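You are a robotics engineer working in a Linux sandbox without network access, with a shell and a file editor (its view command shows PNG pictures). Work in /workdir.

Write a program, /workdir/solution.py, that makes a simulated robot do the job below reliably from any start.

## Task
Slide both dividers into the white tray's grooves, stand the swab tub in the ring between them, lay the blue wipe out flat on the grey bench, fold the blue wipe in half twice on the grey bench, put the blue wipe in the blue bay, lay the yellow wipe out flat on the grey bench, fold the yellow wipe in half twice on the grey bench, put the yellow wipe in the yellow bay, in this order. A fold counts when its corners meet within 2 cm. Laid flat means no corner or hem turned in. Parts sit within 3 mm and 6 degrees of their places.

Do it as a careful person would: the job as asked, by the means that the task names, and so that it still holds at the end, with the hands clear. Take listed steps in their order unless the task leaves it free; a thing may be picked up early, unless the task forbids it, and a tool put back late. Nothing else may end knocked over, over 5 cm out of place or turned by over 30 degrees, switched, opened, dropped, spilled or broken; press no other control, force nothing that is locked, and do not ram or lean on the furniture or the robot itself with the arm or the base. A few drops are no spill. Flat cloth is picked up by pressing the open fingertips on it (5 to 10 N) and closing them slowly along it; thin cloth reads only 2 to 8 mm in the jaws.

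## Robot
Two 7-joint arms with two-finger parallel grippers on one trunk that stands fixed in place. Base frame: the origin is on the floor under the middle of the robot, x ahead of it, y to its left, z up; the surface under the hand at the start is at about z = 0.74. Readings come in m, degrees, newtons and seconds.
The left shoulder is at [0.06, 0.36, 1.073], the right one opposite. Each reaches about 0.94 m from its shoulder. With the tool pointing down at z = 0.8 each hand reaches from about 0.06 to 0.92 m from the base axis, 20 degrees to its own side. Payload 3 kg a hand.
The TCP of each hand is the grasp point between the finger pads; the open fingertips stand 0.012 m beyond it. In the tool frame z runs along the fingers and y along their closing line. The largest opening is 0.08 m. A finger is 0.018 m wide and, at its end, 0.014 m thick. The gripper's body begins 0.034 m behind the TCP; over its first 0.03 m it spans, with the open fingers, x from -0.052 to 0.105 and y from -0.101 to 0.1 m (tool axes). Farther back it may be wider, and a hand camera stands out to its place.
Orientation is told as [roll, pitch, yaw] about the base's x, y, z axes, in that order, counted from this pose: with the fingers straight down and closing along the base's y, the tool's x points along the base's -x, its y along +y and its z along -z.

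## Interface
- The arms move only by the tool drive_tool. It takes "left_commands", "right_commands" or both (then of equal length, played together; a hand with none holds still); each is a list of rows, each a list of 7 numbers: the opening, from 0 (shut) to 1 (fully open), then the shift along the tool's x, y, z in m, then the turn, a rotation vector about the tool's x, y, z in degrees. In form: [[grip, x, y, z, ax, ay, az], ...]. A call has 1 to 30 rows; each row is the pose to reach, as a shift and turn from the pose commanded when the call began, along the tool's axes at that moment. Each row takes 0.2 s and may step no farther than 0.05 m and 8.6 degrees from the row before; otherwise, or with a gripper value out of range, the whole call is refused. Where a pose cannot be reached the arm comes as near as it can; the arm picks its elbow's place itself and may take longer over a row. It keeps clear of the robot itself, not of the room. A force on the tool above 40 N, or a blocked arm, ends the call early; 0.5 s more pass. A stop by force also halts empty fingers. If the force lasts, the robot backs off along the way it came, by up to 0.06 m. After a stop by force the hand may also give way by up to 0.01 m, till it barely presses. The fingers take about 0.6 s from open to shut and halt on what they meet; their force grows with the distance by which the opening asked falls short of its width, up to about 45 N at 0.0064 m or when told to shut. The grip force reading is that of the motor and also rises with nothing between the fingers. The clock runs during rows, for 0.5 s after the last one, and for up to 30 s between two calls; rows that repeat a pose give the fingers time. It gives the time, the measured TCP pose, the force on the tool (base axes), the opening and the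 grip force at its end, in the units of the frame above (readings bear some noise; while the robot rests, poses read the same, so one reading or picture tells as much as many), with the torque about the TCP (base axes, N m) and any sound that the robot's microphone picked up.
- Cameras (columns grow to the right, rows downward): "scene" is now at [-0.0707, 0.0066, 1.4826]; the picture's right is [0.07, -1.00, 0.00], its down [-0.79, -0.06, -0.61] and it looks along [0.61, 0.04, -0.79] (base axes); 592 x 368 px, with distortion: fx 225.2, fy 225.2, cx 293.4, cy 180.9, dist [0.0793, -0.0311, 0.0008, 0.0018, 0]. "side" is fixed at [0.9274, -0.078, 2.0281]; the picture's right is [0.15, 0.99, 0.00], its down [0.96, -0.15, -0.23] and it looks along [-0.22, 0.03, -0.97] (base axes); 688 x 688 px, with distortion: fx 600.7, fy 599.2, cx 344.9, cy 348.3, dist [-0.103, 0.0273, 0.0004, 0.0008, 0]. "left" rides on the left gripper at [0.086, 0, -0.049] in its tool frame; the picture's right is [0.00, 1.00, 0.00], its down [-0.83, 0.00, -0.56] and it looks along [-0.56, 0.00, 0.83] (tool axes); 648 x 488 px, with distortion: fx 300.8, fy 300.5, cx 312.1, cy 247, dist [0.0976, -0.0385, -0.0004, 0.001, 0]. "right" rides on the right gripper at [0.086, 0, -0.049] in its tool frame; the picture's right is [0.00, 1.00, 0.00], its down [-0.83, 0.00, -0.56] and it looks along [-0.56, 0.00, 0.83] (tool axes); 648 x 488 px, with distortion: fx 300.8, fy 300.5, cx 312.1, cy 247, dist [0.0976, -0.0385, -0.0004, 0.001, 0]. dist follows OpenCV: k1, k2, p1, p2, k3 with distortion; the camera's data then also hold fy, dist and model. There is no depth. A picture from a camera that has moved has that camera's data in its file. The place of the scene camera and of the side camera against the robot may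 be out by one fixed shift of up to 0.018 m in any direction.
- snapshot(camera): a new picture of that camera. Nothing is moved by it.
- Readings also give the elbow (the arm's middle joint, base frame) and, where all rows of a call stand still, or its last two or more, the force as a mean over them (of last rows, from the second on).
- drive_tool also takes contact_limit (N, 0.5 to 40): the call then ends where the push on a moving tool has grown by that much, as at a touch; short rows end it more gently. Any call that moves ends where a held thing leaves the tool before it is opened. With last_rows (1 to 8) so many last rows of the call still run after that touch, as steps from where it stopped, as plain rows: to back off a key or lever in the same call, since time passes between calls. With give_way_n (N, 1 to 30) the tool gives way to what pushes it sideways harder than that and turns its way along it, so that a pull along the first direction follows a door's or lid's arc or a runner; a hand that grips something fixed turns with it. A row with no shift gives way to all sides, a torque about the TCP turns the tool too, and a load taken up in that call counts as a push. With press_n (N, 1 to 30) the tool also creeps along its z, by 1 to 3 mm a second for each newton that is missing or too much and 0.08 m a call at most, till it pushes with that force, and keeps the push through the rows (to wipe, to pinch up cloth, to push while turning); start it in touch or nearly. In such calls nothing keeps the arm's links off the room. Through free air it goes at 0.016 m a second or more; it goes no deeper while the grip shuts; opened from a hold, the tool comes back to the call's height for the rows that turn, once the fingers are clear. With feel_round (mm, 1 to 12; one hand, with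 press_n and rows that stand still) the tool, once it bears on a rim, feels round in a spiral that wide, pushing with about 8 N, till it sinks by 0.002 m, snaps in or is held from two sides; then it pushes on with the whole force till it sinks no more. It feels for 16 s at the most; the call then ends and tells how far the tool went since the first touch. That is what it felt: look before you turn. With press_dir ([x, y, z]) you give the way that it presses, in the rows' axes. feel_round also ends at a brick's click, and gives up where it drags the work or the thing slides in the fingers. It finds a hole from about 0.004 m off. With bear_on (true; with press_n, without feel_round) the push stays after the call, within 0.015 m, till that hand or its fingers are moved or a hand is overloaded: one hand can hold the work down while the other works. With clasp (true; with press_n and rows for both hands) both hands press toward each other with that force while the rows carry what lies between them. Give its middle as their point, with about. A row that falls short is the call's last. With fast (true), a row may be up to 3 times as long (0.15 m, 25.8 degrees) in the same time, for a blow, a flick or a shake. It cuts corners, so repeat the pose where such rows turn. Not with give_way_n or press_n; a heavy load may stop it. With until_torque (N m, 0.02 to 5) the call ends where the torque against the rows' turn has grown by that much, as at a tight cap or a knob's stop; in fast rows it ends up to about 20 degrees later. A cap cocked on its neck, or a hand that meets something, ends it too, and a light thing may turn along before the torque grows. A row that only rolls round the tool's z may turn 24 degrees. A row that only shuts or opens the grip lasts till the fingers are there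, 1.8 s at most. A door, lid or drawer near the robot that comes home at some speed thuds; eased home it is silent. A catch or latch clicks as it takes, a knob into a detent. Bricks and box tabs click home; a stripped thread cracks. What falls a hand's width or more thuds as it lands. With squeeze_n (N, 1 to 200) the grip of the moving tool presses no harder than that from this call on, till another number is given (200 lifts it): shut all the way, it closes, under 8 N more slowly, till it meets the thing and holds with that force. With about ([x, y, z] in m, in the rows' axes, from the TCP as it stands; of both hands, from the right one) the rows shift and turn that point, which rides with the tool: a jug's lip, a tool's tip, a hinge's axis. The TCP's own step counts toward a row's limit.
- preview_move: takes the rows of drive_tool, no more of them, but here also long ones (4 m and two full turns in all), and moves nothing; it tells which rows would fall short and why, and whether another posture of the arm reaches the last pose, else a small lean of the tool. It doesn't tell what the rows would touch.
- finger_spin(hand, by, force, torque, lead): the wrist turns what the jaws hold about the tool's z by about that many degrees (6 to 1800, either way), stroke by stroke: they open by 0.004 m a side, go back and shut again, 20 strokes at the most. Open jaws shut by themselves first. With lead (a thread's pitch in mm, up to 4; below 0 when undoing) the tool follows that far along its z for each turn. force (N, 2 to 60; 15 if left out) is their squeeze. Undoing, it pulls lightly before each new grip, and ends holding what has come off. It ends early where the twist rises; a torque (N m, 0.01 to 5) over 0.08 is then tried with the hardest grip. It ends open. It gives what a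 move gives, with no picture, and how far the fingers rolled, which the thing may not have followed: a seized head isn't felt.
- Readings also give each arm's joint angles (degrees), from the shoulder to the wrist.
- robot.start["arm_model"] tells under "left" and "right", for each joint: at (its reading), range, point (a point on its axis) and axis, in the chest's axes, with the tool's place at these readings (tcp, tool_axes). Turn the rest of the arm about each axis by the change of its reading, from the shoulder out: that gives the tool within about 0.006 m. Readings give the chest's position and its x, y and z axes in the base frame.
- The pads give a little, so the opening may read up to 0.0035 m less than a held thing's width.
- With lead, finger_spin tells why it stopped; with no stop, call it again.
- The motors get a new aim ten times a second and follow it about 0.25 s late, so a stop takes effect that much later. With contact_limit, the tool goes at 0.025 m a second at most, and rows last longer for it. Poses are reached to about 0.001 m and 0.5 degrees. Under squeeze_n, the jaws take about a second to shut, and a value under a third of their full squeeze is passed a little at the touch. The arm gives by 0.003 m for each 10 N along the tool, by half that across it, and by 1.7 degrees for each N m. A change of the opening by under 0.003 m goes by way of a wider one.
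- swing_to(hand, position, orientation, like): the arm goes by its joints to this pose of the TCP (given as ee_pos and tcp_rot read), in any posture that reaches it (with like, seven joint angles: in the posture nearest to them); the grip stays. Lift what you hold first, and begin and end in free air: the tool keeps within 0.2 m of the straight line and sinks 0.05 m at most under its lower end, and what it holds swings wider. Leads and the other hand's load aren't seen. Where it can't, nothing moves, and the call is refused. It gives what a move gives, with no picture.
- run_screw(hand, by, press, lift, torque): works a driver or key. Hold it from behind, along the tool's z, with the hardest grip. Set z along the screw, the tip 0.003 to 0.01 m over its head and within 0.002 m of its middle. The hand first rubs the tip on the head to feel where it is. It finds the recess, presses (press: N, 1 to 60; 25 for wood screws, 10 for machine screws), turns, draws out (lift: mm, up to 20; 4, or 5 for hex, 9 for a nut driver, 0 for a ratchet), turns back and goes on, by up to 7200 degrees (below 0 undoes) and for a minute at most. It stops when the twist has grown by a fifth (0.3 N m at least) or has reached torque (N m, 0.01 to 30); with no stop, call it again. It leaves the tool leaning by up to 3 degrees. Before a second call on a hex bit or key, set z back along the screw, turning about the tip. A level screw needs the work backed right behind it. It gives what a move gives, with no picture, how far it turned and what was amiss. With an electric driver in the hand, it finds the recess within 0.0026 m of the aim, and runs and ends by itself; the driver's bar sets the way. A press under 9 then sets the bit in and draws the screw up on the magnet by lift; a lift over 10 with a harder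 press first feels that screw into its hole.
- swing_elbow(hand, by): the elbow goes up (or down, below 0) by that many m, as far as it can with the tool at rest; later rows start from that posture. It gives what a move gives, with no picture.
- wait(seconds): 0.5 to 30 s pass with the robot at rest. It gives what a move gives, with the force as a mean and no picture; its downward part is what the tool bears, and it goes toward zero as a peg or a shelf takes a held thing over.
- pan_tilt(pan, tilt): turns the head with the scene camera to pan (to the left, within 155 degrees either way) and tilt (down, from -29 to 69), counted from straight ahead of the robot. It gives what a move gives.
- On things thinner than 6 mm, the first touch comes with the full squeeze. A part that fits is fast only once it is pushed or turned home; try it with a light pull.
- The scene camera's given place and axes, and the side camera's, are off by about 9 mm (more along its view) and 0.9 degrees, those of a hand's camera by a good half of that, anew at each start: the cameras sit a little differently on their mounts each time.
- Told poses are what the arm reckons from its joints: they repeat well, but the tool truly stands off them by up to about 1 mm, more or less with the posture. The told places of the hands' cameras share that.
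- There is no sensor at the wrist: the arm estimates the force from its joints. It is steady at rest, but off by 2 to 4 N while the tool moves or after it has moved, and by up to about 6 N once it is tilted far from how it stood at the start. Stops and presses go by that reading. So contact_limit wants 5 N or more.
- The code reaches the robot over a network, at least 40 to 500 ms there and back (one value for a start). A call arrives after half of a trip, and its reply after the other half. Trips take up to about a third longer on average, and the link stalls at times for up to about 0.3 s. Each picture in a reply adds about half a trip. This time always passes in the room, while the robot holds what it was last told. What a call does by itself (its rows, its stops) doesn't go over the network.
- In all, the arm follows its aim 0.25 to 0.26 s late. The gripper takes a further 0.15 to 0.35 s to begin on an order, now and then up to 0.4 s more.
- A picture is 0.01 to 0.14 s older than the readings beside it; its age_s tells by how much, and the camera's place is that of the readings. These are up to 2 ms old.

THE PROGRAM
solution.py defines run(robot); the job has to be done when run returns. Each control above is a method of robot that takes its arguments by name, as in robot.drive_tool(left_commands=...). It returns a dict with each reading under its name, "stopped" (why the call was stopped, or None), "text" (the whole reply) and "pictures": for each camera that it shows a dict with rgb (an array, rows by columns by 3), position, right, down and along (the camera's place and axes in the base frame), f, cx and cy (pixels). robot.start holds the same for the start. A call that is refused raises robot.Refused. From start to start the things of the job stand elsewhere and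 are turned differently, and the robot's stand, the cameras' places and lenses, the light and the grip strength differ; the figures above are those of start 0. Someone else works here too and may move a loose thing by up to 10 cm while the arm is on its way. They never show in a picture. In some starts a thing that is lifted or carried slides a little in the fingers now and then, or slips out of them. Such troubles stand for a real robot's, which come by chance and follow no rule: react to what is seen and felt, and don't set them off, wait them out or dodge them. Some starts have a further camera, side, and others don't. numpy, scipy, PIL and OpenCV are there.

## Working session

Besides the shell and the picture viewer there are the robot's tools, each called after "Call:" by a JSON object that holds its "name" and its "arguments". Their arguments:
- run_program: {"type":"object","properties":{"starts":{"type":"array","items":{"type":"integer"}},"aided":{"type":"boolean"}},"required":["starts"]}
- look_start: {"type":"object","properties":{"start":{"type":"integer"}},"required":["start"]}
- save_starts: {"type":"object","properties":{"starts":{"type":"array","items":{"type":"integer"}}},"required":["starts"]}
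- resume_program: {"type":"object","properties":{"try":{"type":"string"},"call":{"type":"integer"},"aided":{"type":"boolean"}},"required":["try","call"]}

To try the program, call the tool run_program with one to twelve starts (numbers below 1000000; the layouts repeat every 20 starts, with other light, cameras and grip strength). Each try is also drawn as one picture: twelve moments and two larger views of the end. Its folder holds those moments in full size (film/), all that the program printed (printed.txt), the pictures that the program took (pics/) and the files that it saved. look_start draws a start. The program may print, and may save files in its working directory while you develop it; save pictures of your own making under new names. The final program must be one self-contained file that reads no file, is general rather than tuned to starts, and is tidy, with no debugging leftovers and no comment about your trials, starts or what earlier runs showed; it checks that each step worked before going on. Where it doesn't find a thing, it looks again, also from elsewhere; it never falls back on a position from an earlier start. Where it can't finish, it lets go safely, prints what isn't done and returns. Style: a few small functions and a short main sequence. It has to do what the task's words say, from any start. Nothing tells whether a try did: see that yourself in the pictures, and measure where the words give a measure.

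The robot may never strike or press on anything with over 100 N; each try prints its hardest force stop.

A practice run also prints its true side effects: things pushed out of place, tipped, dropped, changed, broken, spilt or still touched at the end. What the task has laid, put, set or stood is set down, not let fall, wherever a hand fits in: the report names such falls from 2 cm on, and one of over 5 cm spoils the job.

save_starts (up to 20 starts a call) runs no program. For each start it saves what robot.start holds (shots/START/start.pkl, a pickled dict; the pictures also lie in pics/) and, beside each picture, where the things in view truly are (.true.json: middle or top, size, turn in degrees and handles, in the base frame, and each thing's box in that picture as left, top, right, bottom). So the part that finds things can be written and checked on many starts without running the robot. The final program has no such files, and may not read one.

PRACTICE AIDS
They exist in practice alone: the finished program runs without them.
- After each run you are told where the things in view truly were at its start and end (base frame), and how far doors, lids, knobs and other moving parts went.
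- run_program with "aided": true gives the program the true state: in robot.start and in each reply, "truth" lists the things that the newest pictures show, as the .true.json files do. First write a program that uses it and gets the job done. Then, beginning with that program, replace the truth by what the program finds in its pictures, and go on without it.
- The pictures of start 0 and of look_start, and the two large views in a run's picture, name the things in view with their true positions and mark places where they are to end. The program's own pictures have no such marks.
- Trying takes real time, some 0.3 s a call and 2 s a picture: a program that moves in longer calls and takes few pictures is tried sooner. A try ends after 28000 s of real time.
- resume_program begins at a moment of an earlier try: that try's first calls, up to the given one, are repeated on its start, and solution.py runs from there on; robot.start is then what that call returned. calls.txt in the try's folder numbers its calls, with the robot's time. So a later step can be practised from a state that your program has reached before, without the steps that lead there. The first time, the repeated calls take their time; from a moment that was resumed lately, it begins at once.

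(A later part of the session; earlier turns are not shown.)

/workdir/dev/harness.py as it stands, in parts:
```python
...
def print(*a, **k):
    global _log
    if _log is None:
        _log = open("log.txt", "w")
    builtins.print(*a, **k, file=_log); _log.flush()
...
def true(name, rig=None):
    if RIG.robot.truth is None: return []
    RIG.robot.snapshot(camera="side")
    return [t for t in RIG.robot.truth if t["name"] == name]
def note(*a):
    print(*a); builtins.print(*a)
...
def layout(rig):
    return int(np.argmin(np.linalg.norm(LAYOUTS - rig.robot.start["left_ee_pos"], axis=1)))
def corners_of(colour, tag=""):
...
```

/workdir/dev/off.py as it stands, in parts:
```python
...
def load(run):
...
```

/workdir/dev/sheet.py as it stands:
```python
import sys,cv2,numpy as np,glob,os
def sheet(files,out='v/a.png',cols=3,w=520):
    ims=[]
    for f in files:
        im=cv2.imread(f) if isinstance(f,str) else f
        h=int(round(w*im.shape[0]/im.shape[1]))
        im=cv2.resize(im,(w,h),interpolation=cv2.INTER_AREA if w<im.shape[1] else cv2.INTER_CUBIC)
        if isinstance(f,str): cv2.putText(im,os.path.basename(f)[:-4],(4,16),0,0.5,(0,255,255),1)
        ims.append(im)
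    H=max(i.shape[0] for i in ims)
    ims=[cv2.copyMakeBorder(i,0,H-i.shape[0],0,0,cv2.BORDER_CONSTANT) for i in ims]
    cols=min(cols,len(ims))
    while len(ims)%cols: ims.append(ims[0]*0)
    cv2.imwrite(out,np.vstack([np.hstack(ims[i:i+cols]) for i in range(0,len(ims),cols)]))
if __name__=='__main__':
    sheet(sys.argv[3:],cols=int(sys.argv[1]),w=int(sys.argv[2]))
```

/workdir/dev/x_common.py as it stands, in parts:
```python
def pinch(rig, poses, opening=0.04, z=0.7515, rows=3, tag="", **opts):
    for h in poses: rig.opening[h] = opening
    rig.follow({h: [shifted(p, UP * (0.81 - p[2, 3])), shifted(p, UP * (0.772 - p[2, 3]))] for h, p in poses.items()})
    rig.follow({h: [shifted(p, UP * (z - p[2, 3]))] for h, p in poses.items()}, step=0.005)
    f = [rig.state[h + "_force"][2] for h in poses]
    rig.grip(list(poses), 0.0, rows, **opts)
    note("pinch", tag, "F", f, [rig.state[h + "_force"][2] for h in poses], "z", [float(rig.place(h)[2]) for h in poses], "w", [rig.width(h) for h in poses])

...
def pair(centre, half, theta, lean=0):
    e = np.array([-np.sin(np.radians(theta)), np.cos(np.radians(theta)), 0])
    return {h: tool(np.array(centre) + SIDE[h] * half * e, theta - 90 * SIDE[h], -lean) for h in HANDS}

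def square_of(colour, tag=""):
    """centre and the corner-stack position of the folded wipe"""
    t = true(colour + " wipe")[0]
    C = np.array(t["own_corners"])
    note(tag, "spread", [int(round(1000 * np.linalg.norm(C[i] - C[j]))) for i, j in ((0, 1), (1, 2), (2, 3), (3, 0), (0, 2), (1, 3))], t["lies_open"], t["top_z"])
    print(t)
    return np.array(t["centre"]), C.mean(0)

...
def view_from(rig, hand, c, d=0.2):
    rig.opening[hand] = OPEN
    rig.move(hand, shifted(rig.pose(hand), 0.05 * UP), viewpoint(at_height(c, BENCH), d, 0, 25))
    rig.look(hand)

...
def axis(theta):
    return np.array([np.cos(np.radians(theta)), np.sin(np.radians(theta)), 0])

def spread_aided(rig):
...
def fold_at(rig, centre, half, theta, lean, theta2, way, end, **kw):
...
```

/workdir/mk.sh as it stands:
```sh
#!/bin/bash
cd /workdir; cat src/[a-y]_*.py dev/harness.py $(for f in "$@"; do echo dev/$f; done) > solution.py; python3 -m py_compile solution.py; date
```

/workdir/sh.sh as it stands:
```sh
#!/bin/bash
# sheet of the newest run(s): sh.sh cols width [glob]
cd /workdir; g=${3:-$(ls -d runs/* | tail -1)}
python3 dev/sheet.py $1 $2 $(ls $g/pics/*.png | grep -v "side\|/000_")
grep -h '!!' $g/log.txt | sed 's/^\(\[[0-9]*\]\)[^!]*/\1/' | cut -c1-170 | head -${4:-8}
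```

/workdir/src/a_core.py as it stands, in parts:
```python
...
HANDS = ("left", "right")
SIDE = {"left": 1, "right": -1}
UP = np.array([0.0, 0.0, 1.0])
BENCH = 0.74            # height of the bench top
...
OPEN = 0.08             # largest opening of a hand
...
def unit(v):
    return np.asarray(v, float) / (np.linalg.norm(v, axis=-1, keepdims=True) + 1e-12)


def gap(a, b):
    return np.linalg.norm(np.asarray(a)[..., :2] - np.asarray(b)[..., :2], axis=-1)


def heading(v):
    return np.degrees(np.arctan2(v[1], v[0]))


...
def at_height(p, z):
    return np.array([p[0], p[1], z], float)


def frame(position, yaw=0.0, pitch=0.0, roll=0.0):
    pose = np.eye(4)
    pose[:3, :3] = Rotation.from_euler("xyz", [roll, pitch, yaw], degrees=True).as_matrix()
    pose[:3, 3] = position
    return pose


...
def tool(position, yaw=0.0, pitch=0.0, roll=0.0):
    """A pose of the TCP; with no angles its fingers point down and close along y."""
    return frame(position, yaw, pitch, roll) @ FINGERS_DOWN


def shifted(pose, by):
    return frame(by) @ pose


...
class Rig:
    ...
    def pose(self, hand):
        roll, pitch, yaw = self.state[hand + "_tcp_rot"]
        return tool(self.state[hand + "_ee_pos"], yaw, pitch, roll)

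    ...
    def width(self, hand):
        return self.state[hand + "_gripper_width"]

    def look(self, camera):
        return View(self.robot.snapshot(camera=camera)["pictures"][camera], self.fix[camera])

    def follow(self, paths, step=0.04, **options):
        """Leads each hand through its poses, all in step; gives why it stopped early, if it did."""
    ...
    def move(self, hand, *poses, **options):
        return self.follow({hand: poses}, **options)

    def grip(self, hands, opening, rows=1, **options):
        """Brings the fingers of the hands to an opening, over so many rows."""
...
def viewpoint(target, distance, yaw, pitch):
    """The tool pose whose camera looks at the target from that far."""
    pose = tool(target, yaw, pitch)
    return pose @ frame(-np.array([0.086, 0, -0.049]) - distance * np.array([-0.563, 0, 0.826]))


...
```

View /workdir/runs/010_start7/film.png

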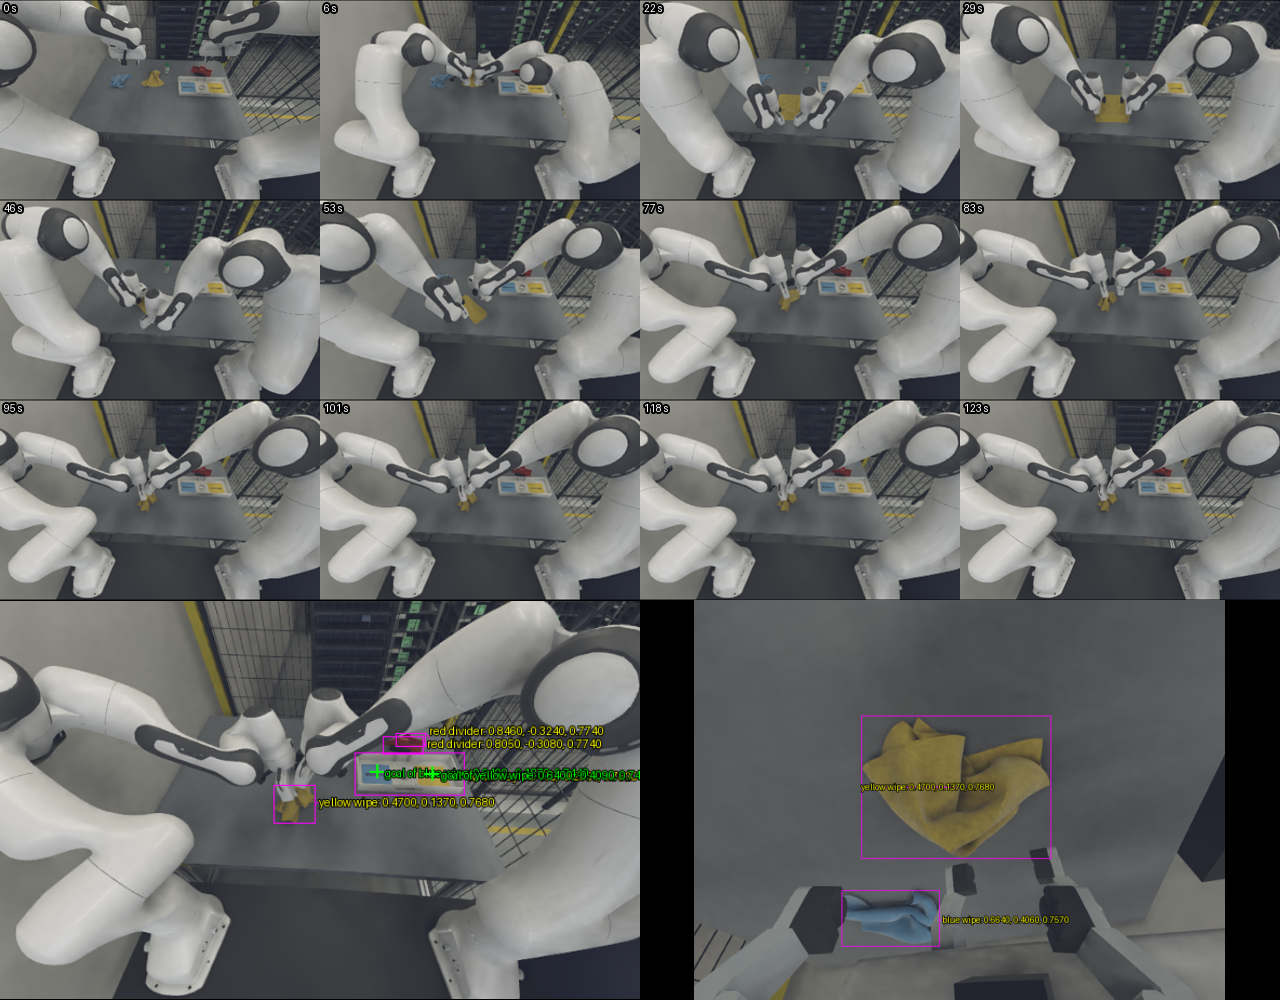

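```bash
cd /workdir && cat >> dev/x_common.py <<'EOF'

WORK = np.array([0.44, 0.05, 0.0])
def first_fold(rig, **kw):
    C, m = corners_of("yellow", "flat")
    a, b = (C[1] + C[2]) / 2, (C[0] + C[3]) / 2
    fold_at(rig, (a + b) / 2, gap(a, b) / 2 - 0.018, heading(a - b) - 90, 0, 0, -1, WORK, **kw)

def taco_test(rig, hand, yaw, op=0.08, z=0.7535, off=(0, 0, 0), tag=""):
    m, c = square_of("yellow", "before " + tag)
    pinch(rig, {hand: tool(m + off, yaw)}, op, z, rows=5)
    p = rig.pose(hand)
    rig.move(hand, shifted(p, 0.1 * UP), step=0.025)
    rig.look(hand); square_of("yellow", "lifted w%.4f" % rig.width(hand))
    rig.move(hand, shifted(p, 0.01 * UP), shifted(p, -0.002 * UP), step=0.02)
    rig.grip([hand], op, 4)
    rig.move(hand, shifted(rig.pose(hand), 0.04 * UP))
    view_from(rig, hand, m)
EOF
cat > dev/x_cl7.py <<'EOF'

def experiment(rig):
    k = [0, 2, 3, 4, 7].index(layout(rig))
    spread_aided(rig)
    first_fold(rig, opening=(0.04, 0.06, 0.08)[k % 3], z=0.751)
    rig.follow({"left": [tool([0.5, 0.3, 0.95], -45)], "right": [tool([0.45, 0.0, 0.85], 0)]})
    C, m = corners_of("yellow", "fold1")
    e = unit(at_height(C[1] + C[2] - C[0] - C[3], 0)); d = np.cross(e, UP)
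    a = C.mean(0) - (0.058, 0.045)[k % 2] * d
    pinch(rig, {"right": tool(a, heading(d))}, 0.08, 0.751, rows=5)
    p = rig.pose("right")
    rig.move("right", shifted(p, 0.115 * UP), shifted(p, 0.115 * UP - 0.08 * e), step=0.025)
    rig.look("right"); square_of("yellow", "hang")
    rig.move("right", *[shifted(p, z * UP - s * e) for s, z in ((0.05, 0.08), (-0.02, 0.025), (-0.06, 0.006))], step=0.02)
    rig.grip(["right"], 0.06, 1)
    rig.move("right", shifted(rig.pose("right"), 0.06 * UP))
    view_from(rig, "right", WORK)
    taco_test(rig, "right", (90, 0)[k % 2])
    square_of("yellow", "end")
EOF
./mk.sh x_common.py x_cl7.py
```

```text
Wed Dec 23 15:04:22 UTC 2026
```

Call:
{"name": "run_program", "arguments": {"starts": [0,2,3,4,7], "aided": true}}

```text
start 0: the program ran to its end; ended at 98 s after 43 calls; force stops 0; side effects: none; picture: runs/011_start0/film.png
truly, at the start (base frame, m): red divider middle [0.792, -0.352, 0.774], turned -83.0 degrees; red divider middle [0.836, -0.346, 0.774], turned -83.0 degrees; swab tub middle [0.794, -0.056, 0.785], turned -125.0 degrees; blue wipe middle [0.674, 0.419, 0.758], its own corners [[0.61, 0.477, 0.741], [0.615, 0.39, 0.741], [0.664, 0.314, 0.741], [0.759, 0.481, 0.745]], 32% lying open; grey bench top [0.62, 0.052, 0.74], turned -90.0 degrees; blue bay top [0.64, -0.187, 0.744], turned 180.0 degrees; yellow wipe middle [0.702, 0.123, 0.755], its own corners [[0.743, 0.062, 0.741], [0.78, 0.173, 0.764], [0.65, 0.233, 0.741], [0.632, 0.016, 0.745]], 43% lying open; yellow bay top [0.64, -0.409, 0.744], turned 180.0 degrees; white tray middle [0.64, -0.298, 0.762], turned 180.0 degrees; black slotted rest middle [0.814, -0.349, 0.75], turned -83.0 degrees
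truly, at the end (base frame, m): red divider middle [0.792, -0.352, 0.774], turned -83.0 degrees; red divider middle [0.836, -0.346, 0.774], turned -83.0 degrees; swab tub middle [0.794, -0.056, 0.785], turned -125.0 degrees; blue wipe middle [0.674, 0.419, 0.758], its own corners [[0.61, 0.477, 0.741], [0.615, 0.39, 0.741], [0.664, 0.314, 0.741], [0.759, 0.481, 0.745]], 32% lying open; grey bench top [0.62, 0.052, 0.74], turned -90.0 degrees; blue bay top [0.64, -0.187, 0.744], turned 180.0 degrees; yellow wipe middle [0.438, 0.077, 0.748], its own corners [[0.498, 0.01, 0.748], [0.441, 0.078, 0.746], [0.501, 0.031, 0.745], [0.491, 0.009, 0.741]], 27% lying open; yellow bay top [0.64, -0.409, 0.744], turned 180.0 degrees; white tray middle [0.64, -0.298, 0.762], turned 180.0 degrees
pinch  F [6.6, 2.8] [5.2, 3.5] z [0.7538, 0.754] w [0.0026, 0.0015]
flat d01,12,23,30,02,13 [245, 235, 230, 240, 341, 330] 0.97 0.753
pinch  F [12.1, 8.9] [9.1, 6.9] z [0.7537, 0.7539] w [0.0022, 0.0022]
fold1 d01,12,23,30,02,13 [244, 9, 247, 8, 251, 240] 0.51 0.754
pinch  F [6.3] [7.7] z [0.7543] w [0.0062]
hang spread [80, 23, 44, 20, 61, 63] 0.09 0.88
before  spread [93, 79, 21, 23, 27, 73] 0.27 0.762
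pinch  F [4.3] [6.4] z [0.7569] w [0.0077]
lifted w0.0075 spread [70, 60, 27, 15, 22, 68] 0.11 0.875
end spread [89, 76, 24, 10, 21, 85] 0.27 0.762
real 192 elbows [0.3422, -0.301]

start 2: the program ran to its end; ended at 98 s after 43 calls; force stops 0; side effects: none; picture: runs/011_start2/film.png
truly, at the start (base frame, m): red divider middle [0.787, -0.265, 0.774], turned -75.0 degrees; red divider middle [0.83, -0.254, 0.774], turned -75.0 degrees; swab tub middle [0.857, -0.039, 0.785], turned -138.0 degrees; blue wipe middle [0.616, 0.391, 0.757], its own corners [[0.575, 0.424, 0.741], [0.547, 0.365, 0.759], [0.615, 0.264, 0.741], [0.724, 0.431, 0.746]], 37% lying open; grey bench top [0.62, 0.052, 0.74], turned -90.0 degrees; blue bay top [0.64, -0.187, 0.744], turned 180.0 degrees; yellow wipe middle [0.771, 0.077, 0.754], its own corners [[0.806, 0.043, 0.742], [0.837, 0.151, 0.751], [0.709, 0.172, 0.741], [0.714, -0.045, 0.744]], 46% lying open; yellow bay top [0.64, -0.409, 0.744], turned 180.0 degrees; white tray middle [0.64, -0.298, 0.762], turned 180.0 degrees; black slotted rest middle [0.809, -0.259, 0.75], turned -75.0 degrees
truly, at the end (base frame, m): red divider middle [0.787, -0.265, 0.774], turned -75.0 degrees; red divider middle [0.83, -0.254, 0.774], turned -75.0 degrees; swab tub middle [0.857, -0.039, 0.785], turned -138.0 degrees; blue wipe middle [0.616, 0.391, 0.757], its own corners [[0.575, 0.424, 0.741], [0.547, 0.365, 0.759], [0.615, 0.264, 0.741], [0.724, 0.431, 0.746]], 37% lying open; grey bench top [0.62, 0.052, 0.74], turned -90.0 degrees; blue bay top [0.64, -0.187, 0.744], turned 180.0 degrees; yellow wipe middle [0.42, 0.09, 0.749], its own corners [[0.481, 0.034, 0.751], [0.46, 0.053, 0.741],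 [0.473, 0.035, 0.745], [0.444, 0.036, 0.741]], 25% lying open; yellow bay top [0.64, -0.409, 0.744], turned 180.0 degrees; white tray middle [0.64, -0.298, 0.762], turned 180.0 degrees
pinch  F [4.5, 3.6] [4.6, 3.4] z [0.7544, 0.754] w [0.0027, 0.0019]
flat d01,12,23,30,02,13 [245, 226, 234, 237, 333, 333] 0.94 0.76
pinch  F [19.3, 7.0] [2.4, 9.6] z [0.7541, 0.7538] w [0.0029, 0.0036]
fold1 d01,12,23,30,02,13 [243, 27, 231, 22, 229, 242] 0.5 0.762
pinch  F [7.8] [5.8] z [0.7542] w [0.0032]
hang spread [40, 30, 31, 39, 13, 12] 0.09 0.888
before  spread [30, 25, 27, 37, 14, 26] 0.28 0.768
pinch  F [7.1] [8.4] z [0.7588] w [0.0061]
lifted w0.0059 spread [31, 24, 26, 35, 9, 20] 0.11 0.878
end spread [30, 23, 29, 38, 10, 23] 0.25 0.773
real 183 elbows [0.343, -0.3]

start 3: the program ran to its end; ended at 91 s after 43 calls; force stops 0; side effects: none; picture: runs/011_start3/film.png
truly, at the start (base frame, m): red divider middle [0.795, -0.312, 0.774], turned -95.0 degrees; red divider middle [0.838, -0.316, 0.774], turned -95.0 degrees; swab tub middle [0.788, -0.166, 0.785], turned 70.0 degrees; blue wipe middle [0.693, 0.393, 0.76], its own corners [[0.632, 0.452, 0.741], [0.615, 0.366, 0.741], [0.679, 0.309, 0.741], [0.775, 0.453, 0.745]], 32% lying open; grey bench top [0.62, 0.052, 0.74], turned -90.0 degrees; blue bay top [0.64, -0.187, 0.744], turned 180.0 degrees; yellow wipe middle [0.723, 0.1, 0.756], its own corners [[0.755, 0.064, 0.741], [0.803, 0.145, 0.779], [0.685, 0.211, 0.741], [0.63, 0.01, 0.743]], 42% lying open; yellow bay top [0.64, -0.409, 0.744], turned 180.0 degrees; white tray middle [0.64, -0.298, 0.762], turned 180.0 degrees; black slotted rest middle [0.817, -0.314, 0.75], turned -95.0 degrees
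truly, at the end (base frame, m): red divider middle [0.795, -0.312, 0.774], turned -95.0 degrees; red divider middle [0.838, -0.316, 0.774], turned -95.0 degrees; swab tub middle [0.788, -0.166, 0.785], turned 70.0 degrees; blue wipe middle [0.693, 0.393, 0.76], its own corners [[0.632, 0.452, 0.741], [0.615, 0.366, 0.741], [0.679, 0.309, 0.741], [0.775, 0.453, 0.745]], 32% lying open; grey bench top [0.62, 0.052, 0.74], turned -90.0 degrees; blue bay top [0.64, -0.187, 0.744], turned 180.0 degrees; yellow wipe middle [0.4, 0.079, 0.748], its own corners [[0.473, 0.023, 0.741], [0.453, 0.037, 0.741], [0.438, 0.03, 0.742], [0.445, 0.011, 0.745]], 27% lying open; yellow bay top [0.64, -0.409, 0.744], turned 180.0 degrees; white tray middle [0.64, -0.298, 0.762], turned 180.0 degrees
pinch  F [4.9, 6.2] [3.9, 5.5] z [0.7541, 0.7541] w [0.0029, 0.0022]
flat d01,12,23,30,02,13 [246, 240, 235, 232, 343, 331] 0.94 0.754
pinch  F [4.7, 8.7] [6.7, 6.4] z [0.7541, 0.7539] w [0.0032, 0.0038]
fold1 d01,12,23,30,02,13 [245, 16, 246, 14, 249, 242] 0.51 0.76
pinch  F [7.3] [5.6] z [0.7545] w [0.0058]
hang spread [56, 26, 26, 45, 43, 50] 0.12 0.88
before  spread [21, 26, 24, 39, 29, 46] 0.28 0.762
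pinch  F [5.9] [10.7] z [0.759] w [0.0077]
lifted w0.0058 spread [17, 24, 19, 24, 34, 23] 0.14 0.875
end spread [24, 17, 20, 31, 36, 27] 0.27 0.769
real 170 elbows [0.3391, -0.301]

start 4: the program ran to its end; ended at 99 s after 43 calls; force stops 0; side effects: none; picture: runs/011_start4/film.png
truly, at the start (base frame, m): red divider middle [0.839, -0.273, 0.774], turned -86.0 degrees; red divider middle [0.883, -0.27, 0.774], turned -86.0 degrees; swab tub middle [0.773, -0.015, 0.785], turned -66.0 degrees; blue wipe middle [0.641, 0.398, 0.76], its own corners [[0.567, 0.417, 0.742], [0.586, 0.33, 0.741], [0.659, 0.294, 0.741], [0.713, 0.483, 0.745]], 36% lying open; grey bench top [0.62, 0.052, 0.74], turned -90.0 degrees; blue bay top [0.64, -0.187, 0.744], turned 180.0 degrees; yellow wipe middle [0.701, 0.117, 0.753], its own corners [[0.721, 0.088, 0.747], [0.755, 0.193, 0.742], [0.653, 0.213, 0.741], [0.648, -0.001, 0.743]], 42% lying open; yellow bay top [0.64, -0.409, 0.744], turned 180.0 degrees; white tray middle [0.64, -0.298, 0.762], turned 180.0 degrees; black slotted rest middle [0.861, -0.272, 0.75], turned -86.0 degrees
truly, at the end (base frame, m): red divider middle [0.839, -0.273, 0.774], turned -86.0 degrees; red divider middle [0.883, -0.27, 0.774], turned -86.0 degrees; swab tub middle [0.774, -0.016, 0.785], turned -66.0 degrees; blue wipe middle [0.641, 0.398, 0.76], its own corners [[0.567, 0.417, 0.742], [0.586, 0.33, 0.741], [0.659, 0.294, 0.741], [0.713, 0.483, 0.745]], 36% lying open; grey bench top [0.62, 0.052, 0.74], turned -90.0 degrees; blue bay top [0.64, -0.187, 0.744], turned 180.0 degrees; yellow wipe middle [0.431, 0.072, 0.746], its own corners [[0.487, -0.001, 0.752], [0.487, 0.039, 0.741], [0.479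, 0.017, 0.744], [0.489, 0.006, 0.741]], 28% lying open; yellow bay top [0.64, -0.409, 0.744], turned 180.0 degrees; white tray middle [0.64, -0.298, 0.762], turned 180.0 degrees
pinch  F [4.4, 2.2] [3.1, 2.9] z [0.7535, 0.7539] w [0.0025, 0.0025]
flat d01,12,23,30,02,13 [243, 231, 233, 230, 338, 324] 0.92 0.754
pinch  F [6.1, 5.2] [5.4, 5.8] z [0.7535, 0.7539] w [0.0027, 0.0023]
fold1 d01,12,23,30,02,13 [243, 12, 239, 28, 252, 231] 0.49 0.757
pinch  F [6.8] [6.3] z [0.7543] w [0.0074]
hang spread [69, 21, 22, 35, 53, 37] 0.09 0.877
before  spread [48, 22, 23, 28, 35, 23] 0.27 0.767
pinch  F [2.7] [5.4] z [0.7558] w [0.0051]
lifted w0.0051 spread [33, 14, 8, 26, 21, 11] 0.12 0.879
end spread [41, 24, 15, 13, 21, 33] 0.28 0.767
real 197 elbows [0.342, -0.3011]

start 7: the program ran to its end; ended at 97 s after 43 calls; force stops 0; side effects: none; picture: runs/011_start7/film.png
truly, at the start (base frame, m): red divider middle [0.805, -0.308, 0.774], turned -111.0 degrees; red divider middle [0.846, -0.324, 0.774], turned -111.0 degrees; swab tub middle [0.833, -0.005, 0.785], turned -55.0 degrees; blue wipe middle [0.664, 0.406, 0.757], its own corners [[0.613, 0.418, 0.741], [0.618, 0.336, 0.745], [0.721, 0.307, 0.744], [0.718, 0.497, 0.746]], 37% lying open; grey bench top [0.62, 0.052, 0.74], turned -90.0 degrees; blue bay top [0.64, -0.187, 0.744], turned 180.0 degrees; yellow wipe middle [0.735, 0.11, 0.755], its own corners [[0.754, 0.07, 0.741], [0.819, 0.146, 0.769], [0.664, 0.217, 0.741], [0.672, 0.008, 0.744]], 40% lying open; yellow bay top [0.64, -0.409, 0.744], turned 180.0 degrees; white tray middle [0.64, -0.298, 0.762], turned 180.0 degrees; black slotted rest middle [0.826, -0.316, 0.75], turned -111.0 degrees
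truly, at the end (base frame, m): red divider middle [0.805, -0.308, 0.774], turned -111.0 degrees; red divider middle [0.846, -0.324, 0.774], turned -111.0 degrees; swab tub middle [0.833, -0.005, 0.785], turned -55.0 degrees; blue wipe middle [0.664, 0.406, 0.757], its own corners [[0.613, 0.418, 0.741], [0.618, 0.336, 0.745], [0.721, 0.307, 0.744], [0.718, 0.497, 0.746]], 37% lying open; grey bench top [0.62, 0.052, 0.74], turned -90.0 degrees; blue bay top [0.64, -0.187, 0.744], turned 180.0 degrees; yellow wipe middle [0.416, 0.063, 0.748], its own corners [[0.489, 0.017, 0.741], [0.497, 0.05, 0.741], [0.432, 0.007, 0.741], [0.409, -0.039, 0.741]], 32% lying open; yellow bay top [0.64, -0.409, 0.744], turned 180.0 degrees; white tray middle [0.64, -0.298, 0.762], turned 180.0 degrees
pinch  F [4.1, 3.4] [4.9, 4.2] z [0.7542, 0.7543] w [0.0086, 0.004]
flat d01,12,23,30,02,13 [244, 239, 243, 240, 344, 338] 0.97 0.751
pinch  F [4.3, 7.0] [9.3, 8.5] z [0.7539, 0.7541] w [0.0032, 0.0036]
fold1 d01,12,23,30,02,13 [246, 7, 245, 9, 250, 241] 0.49 0.759
pinch  F [10.3] [9.5] z [0.7545] w [0.0112]
hang spread [42, 72, 56, 30, 74, 62] 0.13 0.88
before  spread [28, 66, 66, 100, 52, 124] 0.31 0.779
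pinch  F [5.9] [5.3] z [0.7572] w [0.0086]
lifted w0.0076 spread [33, 54, 39, 56, 21, 89] 0.17 0.872
end spread [34, 78, 51, 98, 58, 125] 0.32 0.765
real 176 elbows [0.3421, -0.2999]
```

```bash
cd /workdir; ./sh.sh 4 360 "runs/011*"
```

```text
(no output)
```

View /workdir/v/a.png

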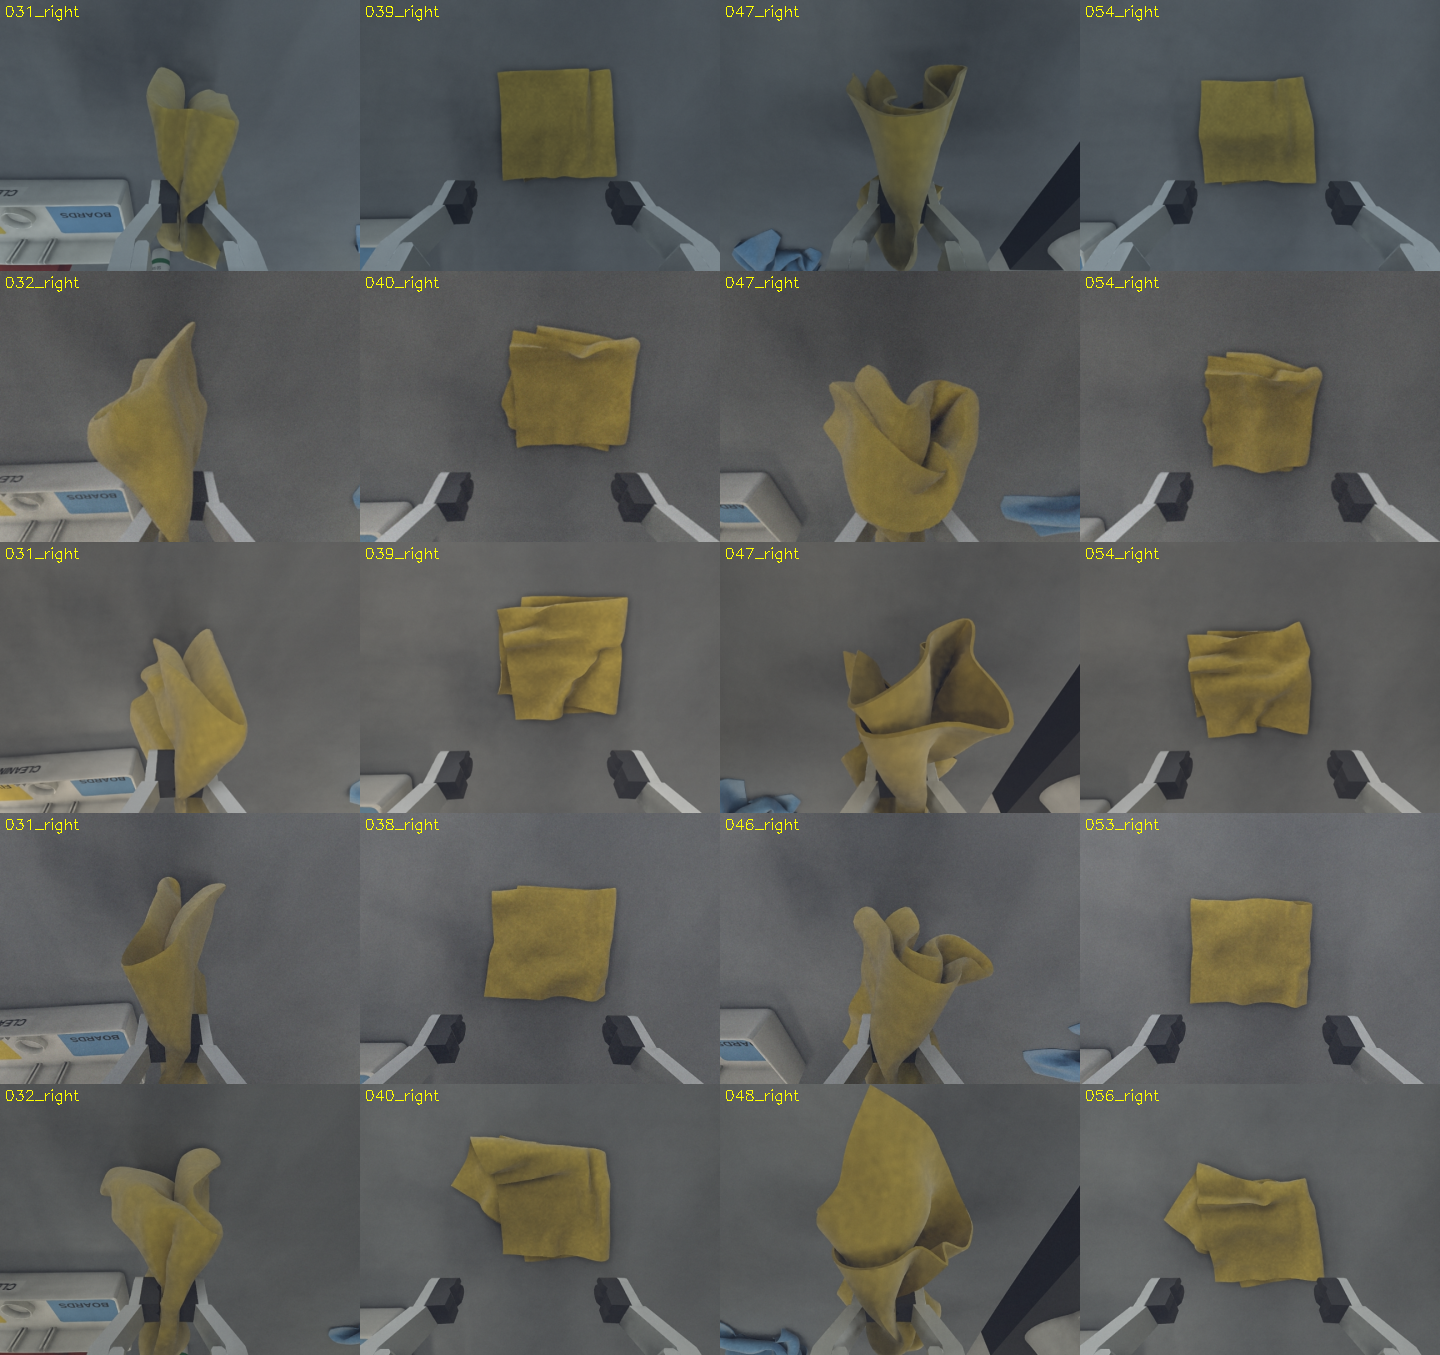

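```bash
cd /workdir && python3 -c "
import pickle
s=pickle.load(open('shots/0/start.pkl','rb'));print(s['arm_model']['right']['range'])"
cat >> dev/x_common.py <<'EOF'

def both(rig, steps, **kw):
    return rig.follow({h: [s[h] for s in steps] for h in HANDS}, **kw)

def rise(rig, by=0.06):
    rig.follow({h: [shifted(rig.pose(h), by * UP)] for h in HANDS})

def vecs(tag):
    t = true("yellow wipe")[0]; C = np.array(t["own_corners"]); print(t)
    note(tag, *[f"{i}{j}:{np.round(1000 * (C[j] - C[i])).astype(int).tolist()}".replace(" ", "") for i, j in ((0, 1), (3, 2), (1, 2), (0, 3))], t["lies_open"], t["top_z"])
    return C, np.array(t["centre"])

def spread2(rig, smooth):
    t = true("yellow wipe")[0]; C, m = np.array(t["own_corners"]), np.array(t["centre"])
    P = {}
    for h, i in (("left", 2), ("right", 3)):
        d = unit(at_height(m - C[i], 0))
        P[h] = tool(C[i] + 0.022 * d, heading(d))
    pinch(rig, P)
    rig.follow({h: [shifted(rig.pose(h), 0.28 * UP)] for h in HANDS})
    def at(y, z, th=-90, half=0.106, x=0.43):
        return {h: p @ frame([0, 0, 0], -45 * SIDE[h]) for h, p in pair([x, y, z], half, th).items()}
    both(rig, [at(0.05, 1.03, 0, x=0.55), at(0, 1.03, -30, x=0.5), at(-0.04, 1.03, -60, x=0.46), at(-0.09, 1.03)])
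    both(rig, [at(-0.07, 0.98), at(0.07, 0.82), at(0.15, 0.77), at(0.22, 0.757), at(0.22, 0.7525)], step=0.025)
    rig.grip(HANDS, 0.04, 2)
    if smooth == 1:
        both(rig, [at(0.24, 0.753, half=0.126)], step=0.005)
    elif smooth == 2:
        rig.grip(HANDS, 0.08, 3)
    rise(rig, 0.03)
    if smooth == 3:
        C, m = vecs("laid")
        rig.opening = {h: 0.0 for h in HANDS}
        both(rig, [at(0.18, 0.78, half=0.07), at(0.18, 0.765, half=0.07)])
        both(rig, [at(0.18, 0.753, half=0.07), at(0.25, 0.753, half=0.135)], step=0.008)
        rise(rig, 0.03)
    rig.opening = {h: OPEN for h in HANDS}
    rig.follow({"left": [tool([0.55, 0.2, 0.9], -150)], "right": [viewpoint([0.43, 0.11, BENCH], 0.3, 0, 0)]})
    rig.look("right")

def fold_by(rig, centre, half, theta, lean, d, end, opening, z, tag):
    pinch(rig, pair(centre, half, theta, lean), opening, z, rows=5)
    L = 0.125 - opening / 2
    both(rig, [pair(at_height(centre, 0.784 + L), half, theta, lean), pair(end - 0.11 * d + (0.784 + L) * UP, half, theta, lean)], step=0.025)
    if half < 0.07:
        rig.look("left"); rig.look("right")
    vecs("hang")
    both(rig, [pair(end + s * d + (0.754 + z) * UP, half, theta, lean) for s, z in ((-0.08, L - 0.005), (0.0, 0.03), (0.05, 0.006))], step=0.02)
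    rig.grip(HANDS, opening, 1)
    rise(rig)
EOF
cat > dev/x_cl8.py <<'EOF'

def experiment(rig):
    k = [0, 2, 3, 4, 7].index(layout(rig))
    spread2(rig, (1, 1, 2, 3, 3)[k])
    C, m = vecs("flat")
    a, b = (C[1] + C[2]) / 2, (C[0] + C[3]) / 2
    fold_by(rig, (a + b) / 2, gap(a, b) / 2 - 0.018, heading(a - b) - 90, 0, axis(-90), np.array([0.43, 0.04, 0]), 0.04, 0.7515, "")
    rig.opening = {h: OPEN for h in HANDS}
    rig.follow({"left": [tool([0.52, 0.15, 0.85], -140), tool([0.45, 0.2, 0.85], -90)], "right": [tool([0.38, -0.02, 0.85], 45), tool([0.43, -0.02, 0.9], 90)]})
    rig.look("right")
    C, m = vecs("fold1")
    theta = heading(C[1] + C[2] - C[0] - C[3])
    fold_by(rig, C.mean(0) - 0.065 * axis(theta + 90), 0.05, theta, (6, 10)[k % 2], axis(180), np.array([0.44, 0.04, 0]), (0.08, 0.08, 0.06, 0.06, 0.08)[k], 0.7515, "")
    rig.follow({"left": [tool([0.45, 0.2, 0.85], -70), tool([0.52, 0.3, 1.0], -30)], "right": [tool([0.4, 0.0, 0.85], 70), tool([0.4, 0.02, 0.87], 30)]})
    view_from(rig, "right", [0.44, 0.04])
    vecs("fold2")
EOF
./mk.sh x_common.py x_cl8.py
```

```text
[[-164.0, 164.0], [-99.0, 99.0], [-164.0, 164.0], [6.0, 174.0], [-164.0, 164.0], [-33.0, 179.0], [-209.0, 119.0]]
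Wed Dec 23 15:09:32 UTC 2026
```

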